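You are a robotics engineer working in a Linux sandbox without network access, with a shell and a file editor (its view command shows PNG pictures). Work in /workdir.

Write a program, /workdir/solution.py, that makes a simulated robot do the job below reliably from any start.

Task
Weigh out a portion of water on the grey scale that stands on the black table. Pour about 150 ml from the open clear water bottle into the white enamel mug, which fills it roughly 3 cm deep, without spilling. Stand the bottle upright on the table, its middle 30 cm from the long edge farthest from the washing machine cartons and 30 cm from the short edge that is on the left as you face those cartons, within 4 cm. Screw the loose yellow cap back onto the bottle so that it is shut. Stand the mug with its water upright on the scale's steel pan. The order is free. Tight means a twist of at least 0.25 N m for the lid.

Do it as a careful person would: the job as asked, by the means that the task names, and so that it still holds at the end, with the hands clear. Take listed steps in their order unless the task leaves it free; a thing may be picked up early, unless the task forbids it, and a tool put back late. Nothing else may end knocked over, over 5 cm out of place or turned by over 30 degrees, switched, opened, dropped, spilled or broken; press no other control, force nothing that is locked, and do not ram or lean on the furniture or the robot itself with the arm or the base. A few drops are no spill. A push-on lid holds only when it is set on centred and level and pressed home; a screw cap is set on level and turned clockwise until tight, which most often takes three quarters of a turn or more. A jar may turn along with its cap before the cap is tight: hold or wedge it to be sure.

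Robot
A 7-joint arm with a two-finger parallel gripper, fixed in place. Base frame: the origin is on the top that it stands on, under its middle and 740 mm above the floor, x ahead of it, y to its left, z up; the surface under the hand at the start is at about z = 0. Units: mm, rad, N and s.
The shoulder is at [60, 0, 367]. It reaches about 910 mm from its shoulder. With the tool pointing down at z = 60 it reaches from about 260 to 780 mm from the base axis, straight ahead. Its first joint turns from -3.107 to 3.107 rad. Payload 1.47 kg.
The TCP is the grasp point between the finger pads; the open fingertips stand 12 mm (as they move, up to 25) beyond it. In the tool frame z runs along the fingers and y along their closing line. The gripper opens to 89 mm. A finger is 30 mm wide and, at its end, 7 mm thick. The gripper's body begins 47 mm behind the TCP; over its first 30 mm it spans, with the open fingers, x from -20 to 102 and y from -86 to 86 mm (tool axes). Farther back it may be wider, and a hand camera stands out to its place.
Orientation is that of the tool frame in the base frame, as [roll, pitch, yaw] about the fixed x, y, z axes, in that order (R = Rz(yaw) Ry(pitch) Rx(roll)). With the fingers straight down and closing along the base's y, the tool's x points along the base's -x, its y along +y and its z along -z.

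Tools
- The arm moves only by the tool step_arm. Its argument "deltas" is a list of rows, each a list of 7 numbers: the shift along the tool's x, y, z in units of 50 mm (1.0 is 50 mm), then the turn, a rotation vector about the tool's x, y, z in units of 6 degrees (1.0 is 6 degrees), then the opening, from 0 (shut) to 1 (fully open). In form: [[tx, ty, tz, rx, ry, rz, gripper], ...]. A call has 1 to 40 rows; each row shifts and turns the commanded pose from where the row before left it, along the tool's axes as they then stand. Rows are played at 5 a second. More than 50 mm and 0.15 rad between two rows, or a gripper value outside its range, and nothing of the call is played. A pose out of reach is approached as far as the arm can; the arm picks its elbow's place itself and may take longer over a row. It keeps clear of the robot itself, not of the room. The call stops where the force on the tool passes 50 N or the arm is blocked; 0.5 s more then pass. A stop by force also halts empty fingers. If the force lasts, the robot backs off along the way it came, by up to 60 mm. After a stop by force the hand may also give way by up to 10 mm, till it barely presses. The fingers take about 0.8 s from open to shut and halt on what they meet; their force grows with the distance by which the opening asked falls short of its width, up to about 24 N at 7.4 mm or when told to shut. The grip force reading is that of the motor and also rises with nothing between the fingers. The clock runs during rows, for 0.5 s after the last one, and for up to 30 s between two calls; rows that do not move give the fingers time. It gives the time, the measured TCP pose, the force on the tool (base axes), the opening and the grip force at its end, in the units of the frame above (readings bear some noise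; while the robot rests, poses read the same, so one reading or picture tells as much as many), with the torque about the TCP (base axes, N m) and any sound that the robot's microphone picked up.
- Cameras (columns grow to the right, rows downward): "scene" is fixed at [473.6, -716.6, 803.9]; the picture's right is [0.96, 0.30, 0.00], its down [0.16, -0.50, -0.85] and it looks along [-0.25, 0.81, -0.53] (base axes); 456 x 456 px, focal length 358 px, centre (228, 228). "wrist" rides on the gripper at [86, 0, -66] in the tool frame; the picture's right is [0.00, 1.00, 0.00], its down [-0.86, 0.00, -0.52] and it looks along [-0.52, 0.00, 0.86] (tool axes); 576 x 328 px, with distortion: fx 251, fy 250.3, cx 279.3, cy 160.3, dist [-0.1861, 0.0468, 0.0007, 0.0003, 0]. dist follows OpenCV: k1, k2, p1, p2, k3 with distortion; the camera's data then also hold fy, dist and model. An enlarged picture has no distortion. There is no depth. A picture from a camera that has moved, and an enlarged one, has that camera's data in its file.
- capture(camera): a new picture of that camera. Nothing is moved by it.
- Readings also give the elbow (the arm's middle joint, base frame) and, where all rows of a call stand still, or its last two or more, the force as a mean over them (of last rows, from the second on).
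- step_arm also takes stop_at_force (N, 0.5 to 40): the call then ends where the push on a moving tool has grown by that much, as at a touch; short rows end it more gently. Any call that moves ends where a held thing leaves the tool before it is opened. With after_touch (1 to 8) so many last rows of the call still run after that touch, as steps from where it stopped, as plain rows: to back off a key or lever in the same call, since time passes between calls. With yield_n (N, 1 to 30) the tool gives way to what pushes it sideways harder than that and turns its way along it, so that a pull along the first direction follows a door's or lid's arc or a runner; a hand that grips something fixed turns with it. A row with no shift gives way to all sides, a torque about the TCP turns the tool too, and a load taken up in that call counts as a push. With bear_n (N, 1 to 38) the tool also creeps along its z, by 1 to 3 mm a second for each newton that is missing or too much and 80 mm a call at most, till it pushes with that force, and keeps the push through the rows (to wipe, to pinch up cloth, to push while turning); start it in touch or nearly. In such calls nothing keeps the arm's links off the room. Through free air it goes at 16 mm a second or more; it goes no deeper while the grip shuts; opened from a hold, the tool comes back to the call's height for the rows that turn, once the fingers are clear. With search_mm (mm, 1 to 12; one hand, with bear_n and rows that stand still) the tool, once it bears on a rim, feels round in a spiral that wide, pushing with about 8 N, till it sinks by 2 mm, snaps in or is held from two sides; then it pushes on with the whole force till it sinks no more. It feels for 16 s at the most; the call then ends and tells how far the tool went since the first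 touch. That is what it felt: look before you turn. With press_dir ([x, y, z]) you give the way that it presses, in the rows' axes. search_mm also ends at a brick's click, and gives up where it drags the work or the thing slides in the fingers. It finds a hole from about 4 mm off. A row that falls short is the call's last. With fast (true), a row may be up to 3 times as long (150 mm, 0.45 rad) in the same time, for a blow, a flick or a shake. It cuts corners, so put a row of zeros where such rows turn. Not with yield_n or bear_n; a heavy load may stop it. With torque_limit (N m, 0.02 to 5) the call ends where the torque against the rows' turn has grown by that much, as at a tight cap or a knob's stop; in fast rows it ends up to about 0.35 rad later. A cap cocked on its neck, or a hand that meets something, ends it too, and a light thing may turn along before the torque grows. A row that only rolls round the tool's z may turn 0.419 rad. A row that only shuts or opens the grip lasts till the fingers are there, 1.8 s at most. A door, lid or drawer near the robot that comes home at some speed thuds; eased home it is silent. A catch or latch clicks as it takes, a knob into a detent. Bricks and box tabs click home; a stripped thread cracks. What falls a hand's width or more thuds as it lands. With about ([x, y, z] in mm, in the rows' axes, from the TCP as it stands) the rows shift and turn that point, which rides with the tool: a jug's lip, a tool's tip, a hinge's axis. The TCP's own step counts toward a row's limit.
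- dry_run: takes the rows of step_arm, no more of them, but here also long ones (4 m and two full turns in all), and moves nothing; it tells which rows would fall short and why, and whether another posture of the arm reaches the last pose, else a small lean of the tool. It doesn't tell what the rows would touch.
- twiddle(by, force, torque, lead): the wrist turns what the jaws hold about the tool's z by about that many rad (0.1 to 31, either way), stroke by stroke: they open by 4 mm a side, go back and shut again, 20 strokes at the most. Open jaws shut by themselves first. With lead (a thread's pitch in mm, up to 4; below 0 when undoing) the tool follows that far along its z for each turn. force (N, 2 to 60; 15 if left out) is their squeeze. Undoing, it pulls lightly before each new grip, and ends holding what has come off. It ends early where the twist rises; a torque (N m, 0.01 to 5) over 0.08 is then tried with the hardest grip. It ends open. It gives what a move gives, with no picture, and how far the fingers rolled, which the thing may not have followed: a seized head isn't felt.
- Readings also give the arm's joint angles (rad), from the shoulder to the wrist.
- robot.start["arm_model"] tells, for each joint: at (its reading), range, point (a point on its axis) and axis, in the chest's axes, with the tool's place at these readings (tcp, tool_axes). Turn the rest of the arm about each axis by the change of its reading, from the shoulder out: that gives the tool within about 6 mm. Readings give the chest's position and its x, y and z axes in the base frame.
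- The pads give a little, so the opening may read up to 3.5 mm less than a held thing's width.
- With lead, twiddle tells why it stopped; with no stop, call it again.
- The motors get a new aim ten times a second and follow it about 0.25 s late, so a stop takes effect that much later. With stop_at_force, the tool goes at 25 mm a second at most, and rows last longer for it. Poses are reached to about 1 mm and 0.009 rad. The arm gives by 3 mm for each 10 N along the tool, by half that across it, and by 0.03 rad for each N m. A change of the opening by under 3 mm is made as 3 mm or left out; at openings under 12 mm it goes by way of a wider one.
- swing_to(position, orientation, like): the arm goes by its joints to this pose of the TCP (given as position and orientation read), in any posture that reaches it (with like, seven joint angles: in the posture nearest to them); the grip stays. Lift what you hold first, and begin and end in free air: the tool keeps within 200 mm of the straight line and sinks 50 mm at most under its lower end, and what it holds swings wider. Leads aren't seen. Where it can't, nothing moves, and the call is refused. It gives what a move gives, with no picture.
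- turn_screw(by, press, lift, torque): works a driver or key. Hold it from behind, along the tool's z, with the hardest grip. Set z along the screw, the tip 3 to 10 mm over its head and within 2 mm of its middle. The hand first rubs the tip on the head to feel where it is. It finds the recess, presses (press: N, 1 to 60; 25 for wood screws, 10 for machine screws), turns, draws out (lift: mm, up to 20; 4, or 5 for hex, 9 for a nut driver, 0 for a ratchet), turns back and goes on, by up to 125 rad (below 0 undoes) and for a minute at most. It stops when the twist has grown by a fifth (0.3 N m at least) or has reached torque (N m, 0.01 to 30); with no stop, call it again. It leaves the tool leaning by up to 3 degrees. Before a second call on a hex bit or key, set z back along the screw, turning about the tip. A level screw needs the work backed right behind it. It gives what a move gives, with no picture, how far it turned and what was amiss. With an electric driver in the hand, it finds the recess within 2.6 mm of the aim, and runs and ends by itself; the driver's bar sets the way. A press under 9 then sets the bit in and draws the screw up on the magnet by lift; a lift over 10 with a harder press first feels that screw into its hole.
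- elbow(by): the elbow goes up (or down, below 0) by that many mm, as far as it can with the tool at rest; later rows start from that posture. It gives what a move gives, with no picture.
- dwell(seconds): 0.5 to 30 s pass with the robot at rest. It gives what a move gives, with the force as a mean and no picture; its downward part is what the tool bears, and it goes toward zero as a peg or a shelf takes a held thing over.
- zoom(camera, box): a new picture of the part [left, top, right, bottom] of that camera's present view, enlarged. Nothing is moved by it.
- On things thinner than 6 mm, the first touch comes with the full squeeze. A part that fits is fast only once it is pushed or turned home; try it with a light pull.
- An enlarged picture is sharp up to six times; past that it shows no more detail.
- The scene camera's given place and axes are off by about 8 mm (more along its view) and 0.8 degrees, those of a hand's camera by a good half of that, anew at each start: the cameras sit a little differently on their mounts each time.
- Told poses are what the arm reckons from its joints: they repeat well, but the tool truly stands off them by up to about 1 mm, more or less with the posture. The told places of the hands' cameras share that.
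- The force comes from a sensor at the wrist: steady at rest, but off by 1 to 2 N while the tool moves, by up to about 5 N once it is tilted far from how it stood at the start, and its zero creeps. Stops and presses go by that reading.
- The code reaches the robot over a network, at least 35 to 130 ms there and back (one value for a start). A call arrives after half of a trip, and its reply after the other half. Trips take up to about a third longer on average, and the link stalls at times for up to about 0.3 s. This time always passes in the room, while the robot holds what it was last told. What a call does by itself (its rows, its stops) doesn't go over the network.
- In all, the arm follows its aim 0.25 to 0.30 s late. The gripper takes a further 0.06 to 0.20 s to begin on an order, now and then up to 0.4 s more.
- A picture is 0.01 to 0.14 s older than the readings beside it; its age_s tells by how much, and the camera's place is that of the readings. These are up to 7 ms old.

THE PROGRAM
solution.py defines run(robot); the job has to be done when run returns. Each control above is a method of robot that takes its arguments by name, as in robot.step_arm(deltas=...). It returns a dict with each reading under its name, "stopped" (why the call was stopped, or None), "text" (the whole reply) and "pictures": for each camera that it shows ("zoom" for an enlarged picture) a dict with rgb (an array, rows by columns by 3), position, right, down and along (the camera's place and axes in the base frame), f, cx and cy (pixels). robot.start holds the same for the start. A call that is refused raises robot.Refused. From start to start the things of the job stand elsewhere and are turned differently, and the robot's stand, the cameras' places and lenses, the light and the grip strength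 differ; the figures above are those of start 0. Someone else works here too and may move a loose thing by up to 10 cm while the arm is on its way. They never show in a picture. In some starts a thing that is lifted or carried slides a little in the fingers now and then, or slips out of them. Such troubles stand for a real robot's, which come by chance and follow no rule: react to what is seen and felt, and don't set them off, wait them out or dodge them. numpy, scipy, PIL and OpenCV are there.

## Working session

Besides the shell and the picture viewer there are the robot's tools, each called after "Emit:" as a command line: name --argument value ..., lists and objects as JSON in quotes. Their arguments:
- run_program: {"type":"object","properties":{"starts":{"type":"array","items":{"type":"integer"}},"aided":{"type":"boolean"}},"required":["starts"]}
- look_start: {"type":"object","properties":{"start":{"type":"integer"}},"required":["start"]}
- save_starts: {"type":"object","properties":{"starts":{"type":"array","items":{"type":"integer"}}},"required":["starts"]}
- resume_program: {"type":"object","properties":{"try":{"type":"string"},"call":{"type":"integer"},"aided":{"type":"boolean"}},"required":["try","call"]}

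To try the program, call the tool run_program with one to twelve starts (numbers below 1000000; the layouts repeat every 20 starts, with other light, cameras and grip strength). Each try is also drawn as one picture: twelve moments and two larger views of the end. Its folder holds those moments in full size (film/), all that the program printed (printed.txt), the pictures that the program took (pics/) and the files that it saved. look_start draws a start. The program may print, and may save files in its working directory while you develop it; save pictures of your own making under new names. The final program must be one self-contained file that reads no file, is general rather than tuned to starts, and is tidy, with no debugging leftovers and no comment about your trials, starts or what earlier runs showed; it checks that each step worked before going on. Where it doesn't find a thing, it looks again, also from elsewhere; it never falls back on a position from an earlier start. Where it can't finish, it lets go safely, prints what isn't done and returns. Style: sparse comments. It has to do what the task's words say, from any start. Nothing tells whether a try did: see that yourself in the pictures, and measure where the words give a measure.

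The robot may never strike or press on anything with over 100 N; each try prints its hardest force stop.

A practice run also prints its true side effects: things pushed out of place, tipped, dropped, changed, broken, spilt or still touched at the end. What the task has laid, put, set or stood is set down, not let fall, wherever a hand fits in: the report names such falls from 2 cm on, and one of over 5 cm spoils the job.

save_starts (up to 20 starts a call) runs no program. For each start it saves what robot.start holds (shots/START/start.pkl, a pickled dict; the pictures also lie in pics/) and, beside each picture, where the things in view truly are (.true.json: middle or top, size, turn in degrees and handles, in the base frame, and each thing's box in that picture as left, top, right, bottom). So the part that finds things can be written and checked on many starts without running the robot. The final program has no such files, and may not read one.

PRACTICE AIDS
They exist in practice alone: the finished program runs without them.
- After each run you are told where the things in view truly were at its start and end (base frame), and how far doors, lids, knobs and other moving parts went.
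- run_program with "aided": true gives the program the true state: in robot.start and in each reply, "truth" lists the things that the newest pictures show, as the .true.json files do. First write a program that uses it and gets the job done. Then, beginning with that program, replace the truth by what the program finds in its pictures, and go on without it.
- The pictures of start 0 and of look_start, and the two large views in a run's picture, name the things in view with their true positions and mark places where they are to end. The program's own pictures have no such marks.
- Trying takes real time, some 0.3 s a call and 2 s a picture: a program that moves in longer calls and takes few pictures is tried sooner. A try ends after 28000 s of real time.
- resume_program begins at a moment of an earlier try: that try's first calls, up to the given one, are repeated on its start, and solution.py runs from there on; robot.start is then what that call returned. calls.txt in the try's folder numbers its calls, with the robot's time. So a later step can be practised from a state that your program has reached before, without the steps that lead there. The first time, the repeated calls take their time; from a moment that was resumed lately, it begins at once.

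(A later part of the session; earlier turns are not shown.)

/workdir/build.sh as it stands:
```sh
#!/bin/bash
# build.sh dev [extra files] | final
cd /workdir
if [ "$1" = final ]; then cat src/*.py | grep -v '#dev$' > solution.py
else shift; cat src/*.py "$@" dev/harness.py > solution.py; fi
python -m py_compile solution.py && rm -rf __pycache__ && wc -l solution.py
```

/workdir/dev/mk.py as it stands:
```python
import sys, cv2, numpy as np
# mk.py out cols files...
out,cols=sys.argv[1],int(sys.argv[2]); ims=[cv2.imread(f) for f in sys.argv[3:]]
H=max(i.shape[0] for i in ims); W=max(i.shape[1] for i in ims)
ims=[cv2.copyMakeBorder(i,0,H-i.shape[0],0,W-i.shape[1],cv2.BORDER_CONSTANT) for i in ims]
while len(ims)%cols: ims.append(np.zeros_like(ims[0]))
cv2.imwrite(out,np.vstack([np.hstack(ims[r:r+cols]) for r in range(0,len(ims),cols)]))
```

```bash
cd /workdir && cat src/50_job.py dev/harness.py dev/e7.py dev/lib.py
```

```text
# ---------------------------------------------------------------- the job

class Job:
    def __init__(self, robot):
        self.arm = Arm(robot)
        self.eyes = Eyes(self.arm)
        self.room = self.plan = None
        self.tare = None
        self.poured = 0.0
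        self.onset = None

    # Getting about.

    def go(self, options, what):
        """Swings to the best option that can be reached, and gives it."""
        if not len(options):
            raise Failed(f"the arm finds no posture to {what}")
        reason = None
        for k in distinct(options, 4):
            choice = options.take(k)
            try:
                self.arm.swing(choice.first, Space(self.room.shapes(), self.arm.width))
                return choice
            except Stopped as stop:
                log('swing stopped', stop)  #dev
                reason = stop
        raise Failed(f"the arm could not get there to {what}: {reason}")

    def carry(self, choice, speed=110.0):
        p, R = self.arm.aim
        spin = choice.spin + wrap(yaw_of(choice.R0) - yaw_of(R))
        path = arc(p[None], choice.p1[None], R[None], np.array([spin]), 26, *DETOURS[choice.detour])
        self.arm.travel(path, speed, 0.5)

    def rise(self):
        if self.arm.aim[0][2] < SAFE_Z:
            self.arm.move(at_height(self.arm.aim[0], SAFE_Z))

    # Looking.

    def sweep(self, offset):
        """Pictures of the whole table from high above it."""
        arm, views = self.arm, []
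        space = Space([prism(xy, 0, 430, (400, 400)) for xy in ((650, 0), (250, 600), (250, -600))])
        if arm.p[2] < 550:
            arm.move(at_height(arm.p, 560))
        for k, angle in enumerate(np.radians(np.arange(-96, 97, 16) + offset)[::-1 if azimuth(arm.p) > 0 else 1]):
            radius, lean = (350, 19) if k % 2 else (430, 41)
            p, R = at_height(SHOULDER + radius * heading(angle), 610), hand(angle, np.radians(lean))
            arm.swing(arm.kin.solve(np.array([[angle, -0.2, 0, 1.6, 0, 0.8, 0]]), p[None], R[None], 20)[0][0], space)
            views.append(self.eyes.view())
        return views

    def guesses(self, kind, views):
        area = Map(self.room.table, 720, 2.5)
        free = distance(at_height(area.xy, 20), self.room.fixtures()[:2] + OWN_STAND) > 0.6 * kind.radius
        found = kind.candidates(views, area, on_table(self.room.table, area.xy, 10) & free, slack=5)
        area = Map(self.room.scale, 190, 2.5)
        found += kind.candidates(views, area, self.room.on_pan(area.xy, 15), PAN_Z, slack=5)
        log('guesses', kind.name, found)  #dev
        return [xy for xy, _ in sorted(found, key=lambda pair: -pair[1])[:3]]

    def survey(self):
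        views = []
        for offset in (0, 8, -8):
            views += self.sweep(offset)
            table = find_table(views)
            scale = None if table is None else find_scale(views, table)
            if scale is None:
                continue
            self.room = Room(table, scale)
            self.plan = Planner(self.arm, self.room)
            guesses = {kind: self.guesses(kind, views) for kind in (CAP, RING, MUG)}
            self.room.place = {kind: places[0] for kind, places in guesses.items() if places}
            if all(self.confirm(kind, guesses[kind], views) for kind in guesses):
                self.room.table = find_table(views) if find_table(views) is not None else table
                self.room.scale = find_scale(views, table) if find_scale(views, table) is not None else scale
                self.room.clutter = find_clutter(views, self.room.table, self.room.place.values())
                log('room', self.room.table, self.room.scale, self.room.mark, self.room.goal, self.room.clutter)  #dev
                return
        raise Failed("the table, the scale, the mug, the bottle or the cap was not found")

    def confirm(self, kind, guesses, views):
        for xy in guesses:
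            if self.look(kind, xy, 1):
                for view in views:
                    centre = kind.fit(view, at_height(self.room.place[kind], kind.z), share=0.6)
                    if centre is not None and kind is CAP:
                        self.eyes.sighted(kind, view, centre)
                if kind is CAP:
                    self.look_around(kind, 5)
                return True
        return False

    def see(self, kind, guess=None, reach=130.0):
        """Looks for the thing from where the hand is; gives how far it is from where it was thought to be."""
        guess = self.room.place[kind] if guess is None else guess
        view = self.eyes.view()
        grounds = [self.room.ground(guess)]
        if distance(at_height(guess, 20), self.room.fixtures()[:1]) < reach and reach > 60:
            grounds.append(PAN_Z - grounds[0])
        for ground in grounds:
            xy = self.eyes.locate(kind, guess, ground, reach, view)
            if xy is not None and self.room.ground(xy) == ground:
                self.room.place[kind] = xy
                if kind is MUG and not ground:
                    handle = find_handle(view, xy, ground)
                    self.room.handle = self.room.handle if handle is None else handle
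                    log('handle', None if handle is None else np.degrees(handle))  #dev
                return norm(xy - guess)
        return None

    def look(self, kind, guess=None, tries=3):
        """Goes where the thing can be seen well, and measures its place."""
        guess = self.room.place[kind] if guess is None else guess
        options = self.plan.views(kind, guess, [20, 0, 40, -20], [0, 80])
        for _ in range(tries):
            if not len(options):
                break
            choice = self.go(options, f"look at the {kind.name}")
            if self.see(kind, guess) is not None:
                return True
            options = options.take((np.abs(wrap(options.yaw - choice.yaw)) > 1) & (options.gap > 0))
        return False

    def look_around(self, kind, count):
        """Sees the thing from several sides, which shows how the camera sits on the hand."""
        options = self.plan.views(kind, self.room.place[kind], [-20, 10, 40], [0])
        seen = [self.arm.R]
        for _ in range(count):
            if not len(options):
                break
            R = hand(options.yaw, options.lean)
            novelty = np.min([norm(rotvec(R @ other.T)) + 1.5 * np.abs(R[:, 2, 0] - other[2, 0]) for other in seen], 0)
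            cost = norm(options.q - self.arm.q) - 10 * np.minimum(novelty, 1.8)
            self.go(options.add(cost=cost), f"look at the {kind.name}")
            seen.append(self.arm.R)
            self.see(kind)

    def find(self, kind):
        """Looks where the thing was, and then everywhere."""
        self.rise()
        if kind in self.room.place and self.look(kind):
            return
        for offset in (0, 8):
            if any(self.look(kind, xy, 2) for xy in self.guesses(kind, self.sweep(offset))):
                return
        raise Failed(f"the {kind.name} was not found")

    def approach(self, kind, planned, target, heights, width):
        """Brings the open hand down toward a thing, looking at each height that it is still there."""
        for _ in range(5):
            self.arm.grip(width)
            start = self.room.place[kind]
            choice = self.go(planned(), f"take the {kind.name}")
            R = self.arm.aim[1]
            for z in [None] + heights:
                if z is not None:
                    self.arm.move(at_height(target(choice), self.room.ground(start) + z), R, 100)
                moved = self.see(kind)
                if moved is None or norm(self.room.place[kind] - start) > 9:
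                    break
            else:
                return choice
            self.rise()
            if moved is None:
                self.find(kind)
        raise Failed(f"the {kind.name} did not keep still")

    # The mug.

    def mug_to_scale(self):
        arm, room = self.arm, self.room
        target = to_base(room.scale, (0, -20))

        def wall(choice):
            return room.place[MUG] + pinch_offset(choice.yaw)
        choice = self.approach(MUG, lambda: self.plan.mug_moves(target), wall, [135], 44)
        ground = room.ground(room.place[MUG])
        arm.move(at_height(wall(choice), ground + PINCH_Z + 32))
        if arm.touch(32, 6, 4):
            raise Failed("the fingers met the mug's rim")
        empty = arm.rest(1)
        arm.grip(0)
        self.eyes.forget(MUG)
        arm.move(arm.aim[0] + 14 * UP, speed=40)
        weight = (empty - arm.rest(1))[2]
        log('mug held', arm.width, weight, arm.torque)  #dev
        if arm.width < 2 or weight < 0.7:
            raise Failed("the mug is not in the hand")
        arm.move(at_height(arm.aim[0], choice.p1[2]), speed=80)
        self.carry(choice)
        room.place[MUG], room.handle = target, room.handle + choice.spin
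        arm.move(arm.aim[0] - 12 * UP, speed=50)
        touched = arm.touch(50, 2.5)
        log('mug down', touched, arm.p, arm.force, arm.width)  #dev
        arm.grip(44)
        arm.move(arm.aim[0] + 45 * UP, speed=50)
        arm.move(at_height(arm.aim[0], SAFE_Z + 20))
        if self.see(MUG) is None:
            self.find(MUG)
        if not room.on_pan(room.place[MUG], MUG_R + 4):
            raise Failed("the mug is not on the pan")

    # The bottle.

    def bottle_ways(self):
        """Grips of the bottle that lead on to pouring, and from there to standing it where it can be capped."""
        xy = self.room.place[RING]
        o = self.plan.pours(self.plan.bottle_grips(xy, CARRY_Z), at_height(xy, CARRY_Z))
        if len(o):
            o = o.take(distinct(o, 60))
            onward = self.ways_down(o.add(way=np.arange(len(o))), o.p1, o.pour_yaw)
            extra = np.full(len(o), 60.0)
            np.minimum.at(extra, onward.way, onward.cost - o.cost[onward.way] + o.margin[onward.way].clip(0, 22) - onward.margin.clip(0, 22))
            o = o.add(cost=o.cost + extra)
        return o

    def ways_down(self, options, p, yaw):
        goal, others = self.plan.capping_spots()
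        found = self.plan.set_downs(options, p, yaw, goal, CARRY_Z)
        if not np.any(found.margin > 10):
            found = self.plan.set_downs(options.best(12) if False else options, p, yaw, others[:10], CARRY_Z)
        return found

    def take_bottle(self):
        arm, room = self.arm, self.room

        def behind(choice):
            return room.place[RING] - STAND_OFF * heading(choice.yaw)
        choice = self.approach(RING, self.bottle_ways, behind, [], FULL_OPEN)
        arm.move(at_height(behind(choice), GRIP_Z), speed=110)
        arm.move(at_height(room.place[RING], GRIP_Z), speed=50)
        empty = arm.rest(1.5)
        arm.grip(0)
        log('bottle gripped', arm.width, arm.force - empty, arm.torque)  #dev
        self.eyes.forget(RING)
        if abs(arm.width - 61) > 6:
            raise Failed("the bottle is not between the fingers")
        arm.move(arm.aim[0] + 10 * UP, speed=30)
        self.water = (empty - arm.rest(1.5))[2] / 0.00981 - BOTTLE_MASS
        log('bottle held', arm.width, self.water, arm.torque)  #dev
        arm.move(at_height(arm.aim[0], CARRY_Z), speed=90)
        return choice

    def peek(self, points, facing, read):
        """Holds the bottle so that the camera sees these points, reads, and comes back."""
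        options = self.plan.peeks(points, facing)
        for _ in range(3):
            if not len(options):
                break
            choice = options.best(1).take(0)
            home = self.arm.aim
            path = arc(home[0][None], choice.p1[None], home[1][None], choice.spin[None], 14)
            self.arm.travel(path, 110, 0.5)
            result = read()
            self.arm.travel((np.vstack([path[0][0, -2::-1], home[0]]), np.vstack([path[1][0, -2::-1], [home[1]]])), 110, 0.5)
            if result is not None:
                return result
            break  #dev
            options = options.take(norm(options.p1 - choice.p1) > 70)
        return None

    def reading(self):
        scale = self.room.scale
        text = at_height(to_base(scale, [(-50, DISPLAY_Y), (0, DISPLAY_Y), (50, DISPLAY_Y)]), DISPLAY_Z)
        return self.peek(text, at_height(heading(scale[2] - np.pi / 2), 0), lambda: self.eyes.display(scale))

    def tip(self, choice, grams):
        """Tips the bottle until it has become about that much lighter; gives by how much."""
        arm = self.arm
        mug = at_height(self.room.place[MUG], PAN_Z + MUG_H)

        def poses(*degrees):
            return pour_poses(mug, choice.pour_yaw[None], choice.side[None], np.radians(degrees))
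        arm.travel(poses(0))
        upright, R_upright = arm.rest(1.5), arm.R
        tilt = self.onset - 4 if self.onset else np.interp(self.water, *ONSET) - 7
        arm.travel(poses(*np.linspace(0, tilt - 12, 14)), rate=0.4)
        arm.travel(poses(*np.linspace(tilt - 12, tilt, 5)), rate=0.15)
        arm.rest(0.7)
        zero, R_zero, first = arm.rest(1.2), arm.R, tilt
        # The sensor's offset turns with the hand.
        offset = np.linalg.lstsq(R_zero - R_upright, zero - upright, rcond=0.2)[0]
        log('tip', grams, 'from', tilt, upright, zero, offset)  #dev

        def gone():
            return (arm.force - zero - (arm.R - R_zero) @ offset)[2] / 0.00981
        history = [0.0, 0.0]
        while tilt < np.degrees(MAX_TILT):
            flow = (history[-1] - history[-3]) / 2 if len(history) > 2 else 0
            if history[-1] + max(flow, 0) * 0.9 >= grams:
                break
            if flow < np.clip((grams - history[-1]) / 4, 3, 10):
                tilt += 0.8 if grams - history[-1] > 45 else 0.4
            (p,), (R,) = (part[0] for part in poses(tilt))
            if arm.play([(p, R)] * 4):
                raise Failed("the bottle was stopped while pouring")
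            history.append(gone())
            log('  pour', round(arm.clock, 1), round(tilt, 1), round(history[-1]), arm.force, arm.torque, arm.width)  #dev
        arm.travel(poses(*np.linspace(tilt, first, 5)), rate=0.35)
        arm.rest(0.7)
        arm.rest(1.2)
        felt = gone()
        arm.travel(poses(*np.linspace(first, 0, 16)), rate=0.4)
        log('tipped', tilt, felt, (arm.rest(1.5) - upright)[2] / 0.00981)  #dev
        self.onset = tilt - 2
        return felt

    def pour(self):
        arm, room = self.arm, self.room
        choice = self.take_bottle()
        self.carry(choice)
        self.tare = self.reading()
        for _ in range(6):
            if self.poured > PORTION - 7:
                break
            rim = at_height(room.place[MUG] + MUG_R * heading(circle(6)), PAN_Z + MUG_H)
            moved = self.peek(rim, UP, lambda: self.see(MUG))
            log('mug moved', moved)  #dev
            missing = PORTION - self.poured
            self.poured += self.tip(choice, missing if missing < 45 else 0.75 * missing)
            shown = self.reading()
            if shown is not None and self.tare is not None:
                self.poured = shown - self.tare
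        self.stand_bottle()

    def stand_bottle(self):
        arm, room = self.arm, self.room
        options = self.ways_down(self.plan.here(), arm.aim[0][None], yaw_of(arm.aim[1])[None])
        if not len(options):
            raise Failed("no place to stand the bottle")
        choice = options.best(1).take(0)
        self.carry(choice)
        arm.move(at_height(arm.aim[0], GRIP_Z + 22), speed=90)
        touched = arm.touch(45, 3)
        log('bottle down', touched, arm.p, arm.force, arm.torque)  #dev
        arm.grip(FULL_OPEN)
        room.place[RING] = choice.spot
        arm.move(arm.aim[0] - at_height(STAND_OFF * heading(choice.down_yaw), 0), speed=50)
        self.rise()
        if self.see(RING) is None:
            self.find(RING)


BOTTLE_MASS = 25.0
ONSET = [100, 150, 250, 400, 450, 475, 500], [97, 94, 88, 78, 68, 60, 55]


def run(robot):
    job = Job(robot)
    job.survey()
    job.mug_to_scale()
    job.pour()


import pickle as _pk
_LOG = []
_ROBOT = [None]
np.set_printoptions(precision=2, suppress=True, linewidth=200)
def log(*a):
    with open('log.txt', 'a') as f:
        print(*a, file=f)
def keep(name, im):
    _LOG.append(name)
    cv2.imwrite(f'keep_{name}_{len(_LOG):02d}.png', np.nan_to_num(im).clip(0, 255).astype(np.uint8)[..., ::-1])
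_run = run
def run(robot):
    import traceback
    try:
        _run(robot)
    except Exception:
        log(traceback.format_exc()); print(traceback.format_exc()[-300:])
G=0.16
def run(robot):
    A=Arm(robot); g=A.g=G; LOG=[]; K=Kin(AM)
    c=np.array(truth(robot.start)['lid']['centre'][:2]); R=frame([0,0,-1],A.R[:,0])
    A.grip(g,2); A.take(robot.dwell(seconds=.5))
    for k in range(2): A.go([*c,246],R); A.take(robot.dwell(seconds=.5))
    A.go([*c,235],R,v=1.5,stop_at_force=2)
    A.take(robot.step_arm(deltas=[[0,0,-0.02,0,0,0,g]])); o=A.take(robot.dwell(seconds=2))
    F0=np.array(o['mean force']); T0=np.array(o['wrist_torque']); cmd=A.p.copy(); Rc=A.R.copy()
    _,_,J=K.jac(o['joint angles']); J=J*np.array([300,300,300,1,1,1])[:,None]
    C=J@np.diag(1e-3/np.array([1400,1400,700,720,500,1000,1000]))@J.T+np.diag([.15,.15,.31,3e-5,3e-5,0])
    def step(d,turn=0,n=2):
        nonlocal cmd,Rc
        rows=[]
        for k in range(n):
            rv=Rc.T@d[3:]/n+[0,0,turn/n]
            rows.append([*map(float,Rc.T@d[:3]/50/n),*map(float,np.degrees(rv)/6),g]); Rc=Rc@Rot.from_rotvec(rv).as_matrix()
        cmd=cmd+d[:3]
        o=A.take(robot.step_arm(deltas=rows+[[0,0,0,0,0,0,g]]*(0 if turn else 2)))
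        F=np.array(o.get('mean force',o['contact_force']))-F0; T=(np.array(o['wrist_torque'])-T0)*1000
        N=F[2]+4; cop=np.array([-A.p[2]*F[0]-T[1],-A.p[2]*F[1]+T[0]])/N
        t=truth(o); l=t['lid']; b=t['water bottle']
        print('turn' if turn else 'pres',o['position'],np.degrees(A.R[:2,2]).round(1),'w',o['gripper_width'],'F',F.round(1),'T',T.round(),'lid',l['centre'][:2],l['yaw'],l['tilt'],'rel',(l['yaw']-b['yaw']+180)%360-180,(o['stopped'] or '')[:70])
        LOG.append((cmd.copy(),Rc.copy(),A.p,A.R,F,T,o['joint angles']))
        return np.r_[F,T]
    def fix(W,N):
        e=W-[0,0,N,0,0,W[5]]
        d=C@(e*[.7,.7,1,.7,.7,0]); d[3:5]+=e[3:5]*3e-5; d[5]=0
        return d
    W=step(np.array([0,0,-1.,0,0,0]))
    for Nt in (5,12,20,28,36,42,42,42): W=step(fix(W,Nt))
    for k in range(12): W=step(fix(W,42),0.07,2)
    pickle.dump(LOG,open('log.pkl','wb'))
    for Nt in (28,14,0): W=step(fix(W,Nt))
    step(np.array([0,0,20.,0,0,0]))
import glob, sys, time, json, pickle
for f in sorted(glob.glob('/workdir/src/*.py')): exec(compile(open(f).read(),f,'exec'))
np.set_printoptions(precision=2,suppress=True,linewidth=160)
def loadpic(f):
    c=json.load(open(f.replace('.png','.json'))); c['rgb']=cv2.imread(f)[...,::-1].copy(); return c
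def save(f,im): cv2.imwrite(f,np.ascontiguousarray(np.clip(np.nan_to_num(im),0,255).astype(np.uint8)[...,::-1]))
def rundir(i): return f'/workdir/runs/{"021" if i<10 else "022"}_start{i}'
def survey_views(i,mount=None):
    mount=np.zeros(7) if mount is None else mount
    return [View(loadpic(f),mount) for f in sorted(glob.glob(rundir(i)+'/pics/*_wrist.png'))[1:]]
def tile(ims,cols):
    ims=[np.dstack([m]*3) if m.ndim==2 else m for m in ims]
    H=max(m.shape[0] for m in ims); W=max(m.shape[1] for m in ims)
    ims=[np.pad(np.nan_to_num(m),((0,H-m.shape[0]+2),(0,W-m.shape[1]+2),(0,0))) for m in ims]
    while len(ims)%cols: ims.append(np.zeros_like(ims[0]))
    return np.vstack([np.hstack(ims[r:r+cols]) for r in range(0,len(ims),cols)])
def TR(i):
    T={}
    for c in ('scene','wrist'):
        for t in json.load(open(f'/workdir/shots/{i}/pics/000_{c}.true.json'))['things']: T[t['name']]=t
    return T
def START(i): return pickle.load(open(f'/workdir/shots/{i}/start.pkl','rb'))
class FakeArm:
    def __init__(s,i):
        st=START(i); s.kin=Kinematics(st['arm_model'],np.array(st['chest position'])); s.q=np.array([0,-0.6,0,2.07,0,0.96,0.])
def true_room(i):
    T=TR(i); tb,sc=pickle.load(open(f'/workdir/dev/tb/tb{i}.pkl','rb'))
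    r=Room(tb,sc); m=T['enamel mug']; r.handle=np.radians(m['yaw'])
    r.place={RING:np.array(T['water bottle']['centre'][:2]),MUG:np.array(m['centre'][:2])-16*heading(r.handle),CAP:np.array(T['lid']['centre'][:2]) if 'lid' in T else to_base(tb,(240,-180))}
    r.clutter=[prism(to_base(tb,(-480,-110)),0,125,(100,200),12,tb[2])]
    return r
def log(*a): print(*a)
def keep(*a): pass
def run_views(d,mount,kind='wrist'): return [View(loadpic(f),mount) for f in sorted(glob.glob(f'/workdir/runs/{d}/pics/*_{kind}.png'))]
```

```bash
cd /workdir && ./build.sh dev
```

```text
1510 solution.py
```

Emit:
run_program --starts '[0]'

```text
start 0: the program ran to its end; ended at 138 s after 97 calls; force stops 0; side effects: none; picture: runs/024_start0/film.png
truly, at the start (base frame, mm): water bottle middle [573.0, 250.0, 107.0], turned -31.0 degrees; enamel mug middle [370.0, 77.0, 40.0], turned 83.0 degrees; shop scale pan top [250.0, 407.0, 105.0], turned 0.0 degrees; lid middle [490.0, 120.0, 7.0], turned 180.0 degrees
truly, at the end (base frame, mm): water bottle middle [573.0, 250.0, 107.0], turned -31.0 degrees; enamel mug middle [306.0, 124.0, 40.0], turned 84.0 degrees; lid middle [490.0, 120.0, 7.0], turned 180.0 degrees; shop scale middle [250.0, 387.0, 210.0], turned 0.0 degrees
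truly, parts that move: shop scale tare button slides from 0 (shut) to 2 (open) mm: -0 at the start, -0 to -0 on the way, -0 at the end
  File "solution.py", line 1508, in run
    _run(robot)
    ~~~~^^^^^^^
  File "solution.py", line 1490, in run
    job.mug_to_scale()
    ~~~~~~~~~~~~~~~~^^
  File "solution.py", line 1327, in mug_to_scale
    raise Failed("the mug is not in the hand")
<run_path>.Failed: the mug is not in the hand
```

```bash
cd /workdir && cat runs/024_start0/log.txt | cut -c1-220; tail -30 runs/024_start0/calls.txt | cut -c1-200; ls runs/024_start0/pics | tail -20
```

```text
guesses cap [(array([490.5, 116.5]), np.float32(0.72454923)), (array([-227. ,   51.5]), np.float32(0.37175795)), (array([-244.5,  209. ]), np.float32(0.32938853)), (array([-212. ,  256.5]), np.float32(0.27983308)), (arra
guesses bottle [(array([570.5, 246.5]), np.float32(0.76197493)), (array([-214.5,  331.5]), np.float32(0.21973528)), (array([333.,  19.]), np.float32(0.1675643)), (array([-112. ,  251.5]), np.float32(0.1495133)), (array([
guesses mug [(array([370.5,  64. ]), np.float32(0.2990407)), (array([-184.5,  104. ]), np.float32(0.26593268)), (array([-187.,  339.]), np.float32(0.15635996)), (array([-192.,  294.]), np.float32(0.14183769)), (array([15
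locate cap [490.5 116.5] [486.  119.5] 0.5 [487.62 118.81   6.  ] (np.float64(15.298712617997598), np.float64(0.9444444444444444))
  mount [0. 0. 0.] [0. 0. 0.] 0.0 miss [0. 0.] [487.62 118.81]
  mount [ 2.17  0.69 -0.1 ] [-0.28  0.22 -0.1 ] 0.0 miss [ 0.3  -0.05] [487.33 114.74]
  mount [ 1.81 -0.13 -5.29] [-0.3   0.27 -0.25] -0.0003 miss [0.57 0.38] [489.08 116.26]
  mount [ 2.19 -1.12 -4.44] [-0.35  0.18 -0.31] -0.0002 miss [ 0.39 -0.42] [489.42 116.69]
  mount [ 2.19 -1.61 -4.88] [-0.37  0.15 -0.25] -0.0002 miss [ 0.45 -0.09] [489.88 116.99]
  mount [ 2.23 -3.17 -4.49] [-0.42  0.04 -0.34] -0.0 miss [ 0.64 -0.27] [490.54 118.23]
  mount [ 2.65 -3.78 -4.77] [-0.4  -0.03 -0.38] 0.0 miss [ 0.54 -0.29] [491.32 118.76]
locate cap [487.62 118.81] [489.12 121.81] 0.47 [489.58 121.43   6.  ] (np.float64(15.383465525831104), np.float64(0.9888888888888889))
  mount [ 1.68 -2.81 -3.08] [-0.41 -0.01 -0.47] 0.0001 miss [-0.11  0.18] [489.71 119.13]
locate cap [489.71 119.13] [491.21 119.13] 0.46 [490.02 119.39   6.  ] (np.float64(15.430164396739618), np.float64(1.0))
  mount [ 1.89 -2.5  -3.2 ] [-0.38 -0.02 -0.46] 0.0001 miss [0.08 0.11] [489.87 119.13]
locate cap [489.87 119.13] [486.87 119.13] 0.49 [489.05 119.47   6.  ] (np.float64(15.450339587066345), np.float64(1.0))
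  mount [ 1.71 -2.85 -3.13] [-0.42 -0.02 -0.48] 0.0001 miss [-0.38  0.17] [489.69 119.31]
locate cap [489.69 119.31] [489.69 117.81] 0.43 [489.15 119.42   6.  ] (np.float64(15.286049145153434), np.float64(0.9666666666666667))
  mount [ 1.59 -2.88 -3.04] [-0.42 -0.02 -0.49] 0.0001 miss [-0.28  0.06] [489.57 119.37]
locate cap [489.57 119.37] [489.57 117.87] 0.47 [490.28 118.17   6.  ] (np.float64(15.424394861030017), np.float64(0.9666666666666667))
  mount [ 1.5  -2.76 -3.46] [-0.4  -0.   -0.47] 0.0002 miss [ 0.48 -0.84] [489.72 119.26]
locate bottle [570.5 246.5] [572.  249.5] 0.53 [572.86 249.27 200.  ] (np.float64(15.7348843415129), np.float64(0.9444444444444444))
  mount [ 1.5  -2.76 -3.46] [-0.4  -0.   -0.47] 0.0002 miss [ 0. -0.] [572.86 249.27]
locate mug [370.5  64. ] [367.5  61. ] 0.28 [367.53  61.23  79.  ] (np.float64(41.202899266281236), np.float64(1.0))
  mount [ 1.5  -2.76 -3.46] [-0.4  -0.   -0.47] 0.0002 miss [0. 0.] [367.53  61.23]
handle 84.0
room [248.   294.    -0.01] [251.   410.    -0.01] [548.52 392.43] [548.52 392.43] [array([-254.5 ,  199.  ,    0.  ,  125.  ,  175.  ,  102.5 ,   12.  ,    1.57])]
locate mug [367.53  61.23] [366.03  61.23] 0.16 [366.52  61.15  79.  ] (np.float64(41.58469157238544), np.float64(0.9555555555555556))
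  mount [ 1.38 -2.25 -3.92] [-0.35  0.   -0.46] 0.0003 miss [-0.34  0.01] [367.06  61.06]
handle 84.0
locate mug [367.06  61.06] [365.56  61.06] 0.18 [366.75  61.53  79.  ] (np.float64(41.049440180509045), np.float64(0.7444444444444445))
  mount [ 1.16 -2.03 -4.12] [-0.33  0.02 -0.43] 0.0004 miss [-0.05  0.18] [366.97  61.17]
handle 81.0
mug held 0.0 0.22999999999999998 [ 0.03 -0.02 -0.01]
Traceback (most recent call last):
  File "solution.py", line 1508, in run
    _run(robot)
    ~~~~^^^^^^^
  File "solution.py", line 1490, in run
    job.mug_to_scale()
    ~~~~~~~~~~~~~~~~^^
  File "solution.py", line 1327, in mug_to_scale
    raise Failed("the mug is not in the hand")
<run_path>.Failed: the mug is not in the hand

68 92.7 s swing_to
69 94.5 s swing_to
70 96.2 s swing_to
71 97.9 s swing_to
72 99.6 s swing_to
73 100.6 s dwell
74 100.7 s capture
75 100.9 s zoom
76 102.6 s swing_to
77 103.7 s dwell
78 103.8 s capture
79 104.0 s zoom
80 105.8 s swing_to
81 106.8 s dwell
82 106.9 s capture
83 107.1 s zoom
84 122.5 s step_arm
85 124.5 s swing_to
86 125.6 s dwell
87 125.7 s capture
88 125.8 s zoom
89 128.3 s step_arm
90 128.4 s capture
91 128.6 s zoom
92 129.4 s step_arm
93 131.6 s step_arm
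94 133.2 s dwell
95 134.7 s step_arm
96 136.1 s step_arm
97 137.6 s dwell
088_wrist.json
088_wrist.png
089_zoom.json
089_zoom.png
092_wrist.json
092_wrist.png
093_zoom.json
093_zoom.png
097_wrist.json
097_wrist.png
098_zoom.json
098_zoom.png
103_wrist.json
103_wrist.png
104_zoom.json
104_zoom.png
106_wrist.json
106_wrist.png
107_zoom.json
107_zoom.png
```

View /workdir/runs/024_start0/film.png

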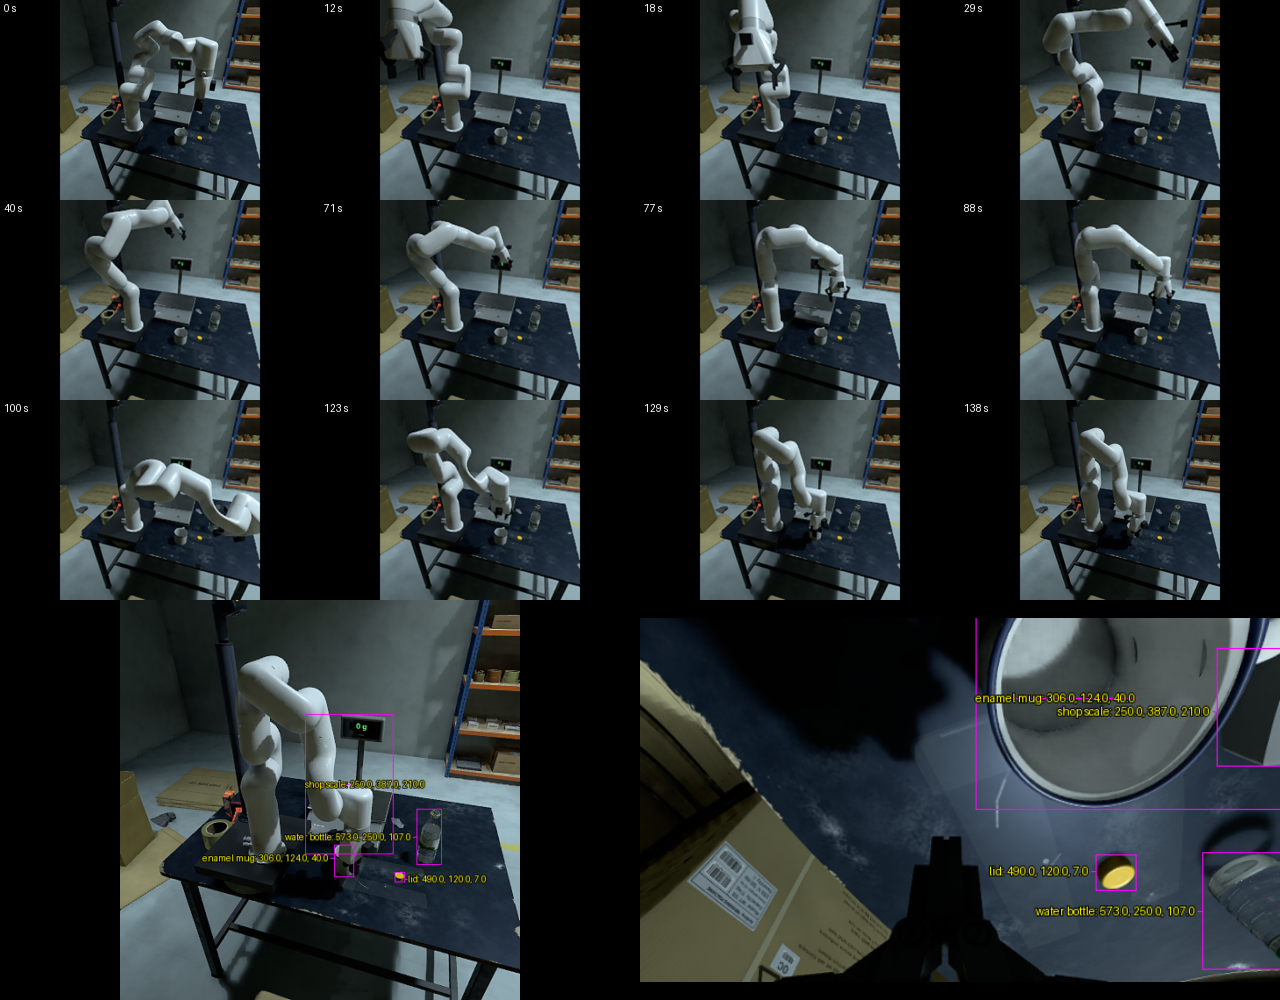

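```bash
cd /workdir && for f in e4 e5; do echo "== $f"; cut -c1-220 dev/$f.py; done; ls runs | head -40 | tr '\n' ' '
```

```text
== e4
def run(robot):
    global SC
    SC=robot.start['pictures']['scene']
    A=Arm(robot); K=Kin(AM)
    def swing(p,R,like):
        q,e=K.ik(like,np.array(p,float),R)
        o=A.take(robot.swing_to(position=list(map(float,p)),orientation=OofR(R),like=q.tolist())); return o
    R=down(np.pi)
    swing([490,120,250],R,[0.2,0,0,2,0,1.2,0])
    print([robot.dwell(seconds=5)['mean force'][2] for k in range(24)])
    A.grip(0.55)
    A.go([490,120,60],R); A.take(robot.dwell(seconds=.5)); A.go([490,120,26.5],R,v=10); robot.capture(camera='wrist'); 
    rd(A.grip(0)); rd(A.go([490,120,300],R)); o=robot.capture(camera='wrist'); print(truth(o)['lid'])
    A.go([573,250,260],R);A.take(robot.dwell(seconds=.5));  A.go([573,250,245],R); A.take(robot.dwell(seconds=.5)); o=robot.capture(camera='wrist'); print(truth(o)['lid']); zs(robot,[573,250,215],38)
    o=A.go([573,250,220],R,v=1.5,stop_at_force=4); rd(o); print(truth(o)['lid']); zs(robot,[573,250,215],38)
    o=robot.twiddle(by=12,force=20,torque=0.35,lead=3); print(o['text'],truth(o)); A.take(o); zs(robot,[573,250,215],38)
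    A.g=0.6; A.go([573,250,300],R); o=zs(robot,[573,250,215],38); print(truth(o))
== e5
def run(robot):
    A=Arm(robot); A.g=0
    def st(o,tag):
        T=truth(o); l=T['lid']; b=T['water bottle']
        print(tag,o['position'],o['joint angles'][6],'w',o['gripper_width'],'F',o['contact_force'],'T',o['wrist_torque'],'lid',l['centre'],l['yaw'],l['tilt'],'bot',b['centre'][:2],b['yaw'],b['tilt'],(o['stopped'] or '')[
    def regrip():
        robot.step_arm(deltas=[[0,0,0,0,0,0,0.5]])
        o=robot.step_arm(deltas=[[0,0,0,0,0,-3.9,0.5]]*8); st(o,'back')
        o=robot.step_arm(deltas=[[0,0,0,0,0,0,0]]); st(o,'shut')
    for k in range(3):
        o=robot.step_arm(deltas=[[0,0,0,0,0,2,0]]*4,bear_n=5,torque_limit=0.15); st(o,'turn')
    regrip()
    for k in range(4):
        o=robot.step_arm(deltas=[[0,0,0,0,0,2,0]]*4,bear_n=5,torque_limit=0.15); st(o,'turn')
    regrip()
    for N in (10,15,20,25,30):
        o=robot.step_arm(deltas=[[0,0,0,0,0,0,0]]*8,bear_n=N); st(o,'bear%d'%N)
        for k in range(2):
            o=robot.step_arm(deltas=[[0,0,0,0,0,0.5,0]]*5,bear_n=N); st(o,'tight')
    print(o['text'])
    zs(robot,[573,250,215],38)
    o=robot.step_arm(deltas=[[0,0,0,0,0,0,0.6],[0,0,-1,0,0,0,0.6]]); st(o,'end')
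    zs(robot,[573,250,215],38)
002_start1 003_start0 004_start2 005_start5 006_start7 007_start8 008_start9 009_start13 010_start16 011_start17 012_start18 013_start0 014_start0 015_start0 016_start0 017_start0 018_start0 019_start0 020_start0 021_start0 021_start1 021_start2 021_start3 021_start4 021_start5 021_start6 021_start7 021_start8 021_start9 022_start10 022_start11 022_start12 022_start13 022_start14 022_start15 022_start16 022_start17 022_start18 022_start19 023_start0 
```

```bash
cd /workdir && python dev/mk.py /tmp/m.png 2 runs/024_start0/pics/103_wrist.png runs/024_start0/pics/106_wrist.png runs/024_start0/pics/092_wrist.png runs/024_start0/pics/093_zoom.png; for f in e2 e3; do echo "== $f"; cut -c1-200 dev/$f.py; done
```

```text
== e2
def run(robot):
    global SC
    SC=robot.start['pictures']['scene']
    A=Arm(robot); K=Kin(AM)
    def swing(p,R,like):
        q,e=K.ik(like,np.array(p,float),R)
        o=A.take(robot.swing_to(position=list(map(float,p)),orientation=OofR(R),like=q.tolist())); print('swing',q.round(2),o['joint angles'],o['clock']); return o
    R=down(np.pi)
    swing([370,77-41,250],R,[0.2,0,0,2,0,1.2,0])
    A.grip(0.45)
    A.go([370,77-41,82],R); robot.capture(camera='wrist'); zs(robot,[370,77,120],45)
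    rd(robot.dwell(seconds=2))
    rd(A.grip(0)); rd(A.go([370,36,130],R,v=15)); rd(robot.dwell(seconds=2)); o=robot.capture(camera='wrist'); print(truth(o)['enamel mug']); zs(robot,[370,77,120],45)
    A.go([370,36,230],R); A.go([335,360-41,230],R); A.go([335,360-41,200],R)
    rd(A.go([335,360-41,170],R,v=3,stop_at_force=3)); rd(robot.dwell(seconds=1)); rd(A.grip(0.4)); A.go([335,319,330],R); A.grip(1)
    o=zs(robot,[250,540,370],30); print(truth(o))
    a=np.radians(60); d=np.array([np.cos(a),np.sin(a),-0.1]); R=frame(d,[0,0,-1]); B=np.array([573,250,115.])
    swing(B-d*100+[0,0,150],R,[-0.1,0.6,0.2,2.13,2.07,1.15,0.04])
    A.go(B-d*100,R); robot.capture(camera='wrist'); A.go(B,R,v=20); zs(robot,B-d*100,75)
    for k in range(3): rd(robot.dwell(seconds=3))
    rd(A.grip(0)); rd(A.go(B+[0,0,20],R,v=8))
    for k in range(3): rd(robot.dwell(seconds=3))
    o=robot.capture(camera='wrist'); print(truth(o))
    A.go(B+[0,0,130],R); 
    a=np.radians(90); d=np.array([np.cos(a),np.sin(a),-0.1]); R=frame(d,[0,0,-1])
    A.go([460,360,250],R)
    for k in range(3): rd(robot.dwell(seconds=3),'joint angles')
    robot.capture(camera='wrist'); zs(robot,[400,360,250],70)
== e3
def run(robot):
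    A=Arm(robot); A.g=0
    a=np.radians(90); d=np.array([np.cos(a),np.sin(a),-0.1]); R0=frame(d,[0,0,-1])
    def pose(th,h=25):
        Q=Rot.from_rotvec([0,-np.radians(th),0]).as_matrix()
        lip=np.array([338+15,371,185+h+max(0,60-th)*1.0])
        return lip-Q@np.array([-12,0,98]),Q@R0
    A.path([pose(t) for t in (20,35,50)],v=20,w=0.06)
    for th in list(range(52,86,3)):
        o=A.go(*pose(th),w=0.02)
        o=robot.dwell(seconds=1); f1=o['mean force']
        if th>=64: zs(robot,[370,371,220],45)
        o=robot.dwell(seconds=2)
        print(th,o['clock'],f1,o['mean force'],o['wrist_torque'],truth(o)['water bottle']['tilt'],[l for l in o['text'].split('\n') if 'sound' in l or 'hear' in l])
        robot.capture(camera='wrist')
    A.path([pose(t) for t in (60,40,20)],v=25,w=0.1)
    A.go([460,360,250],R0)
    for k in range(3): rd(robot.dwell(seconds=3),'joint angles')
    o=robot.capture(camera='wrist'); print(o['truth'])
```

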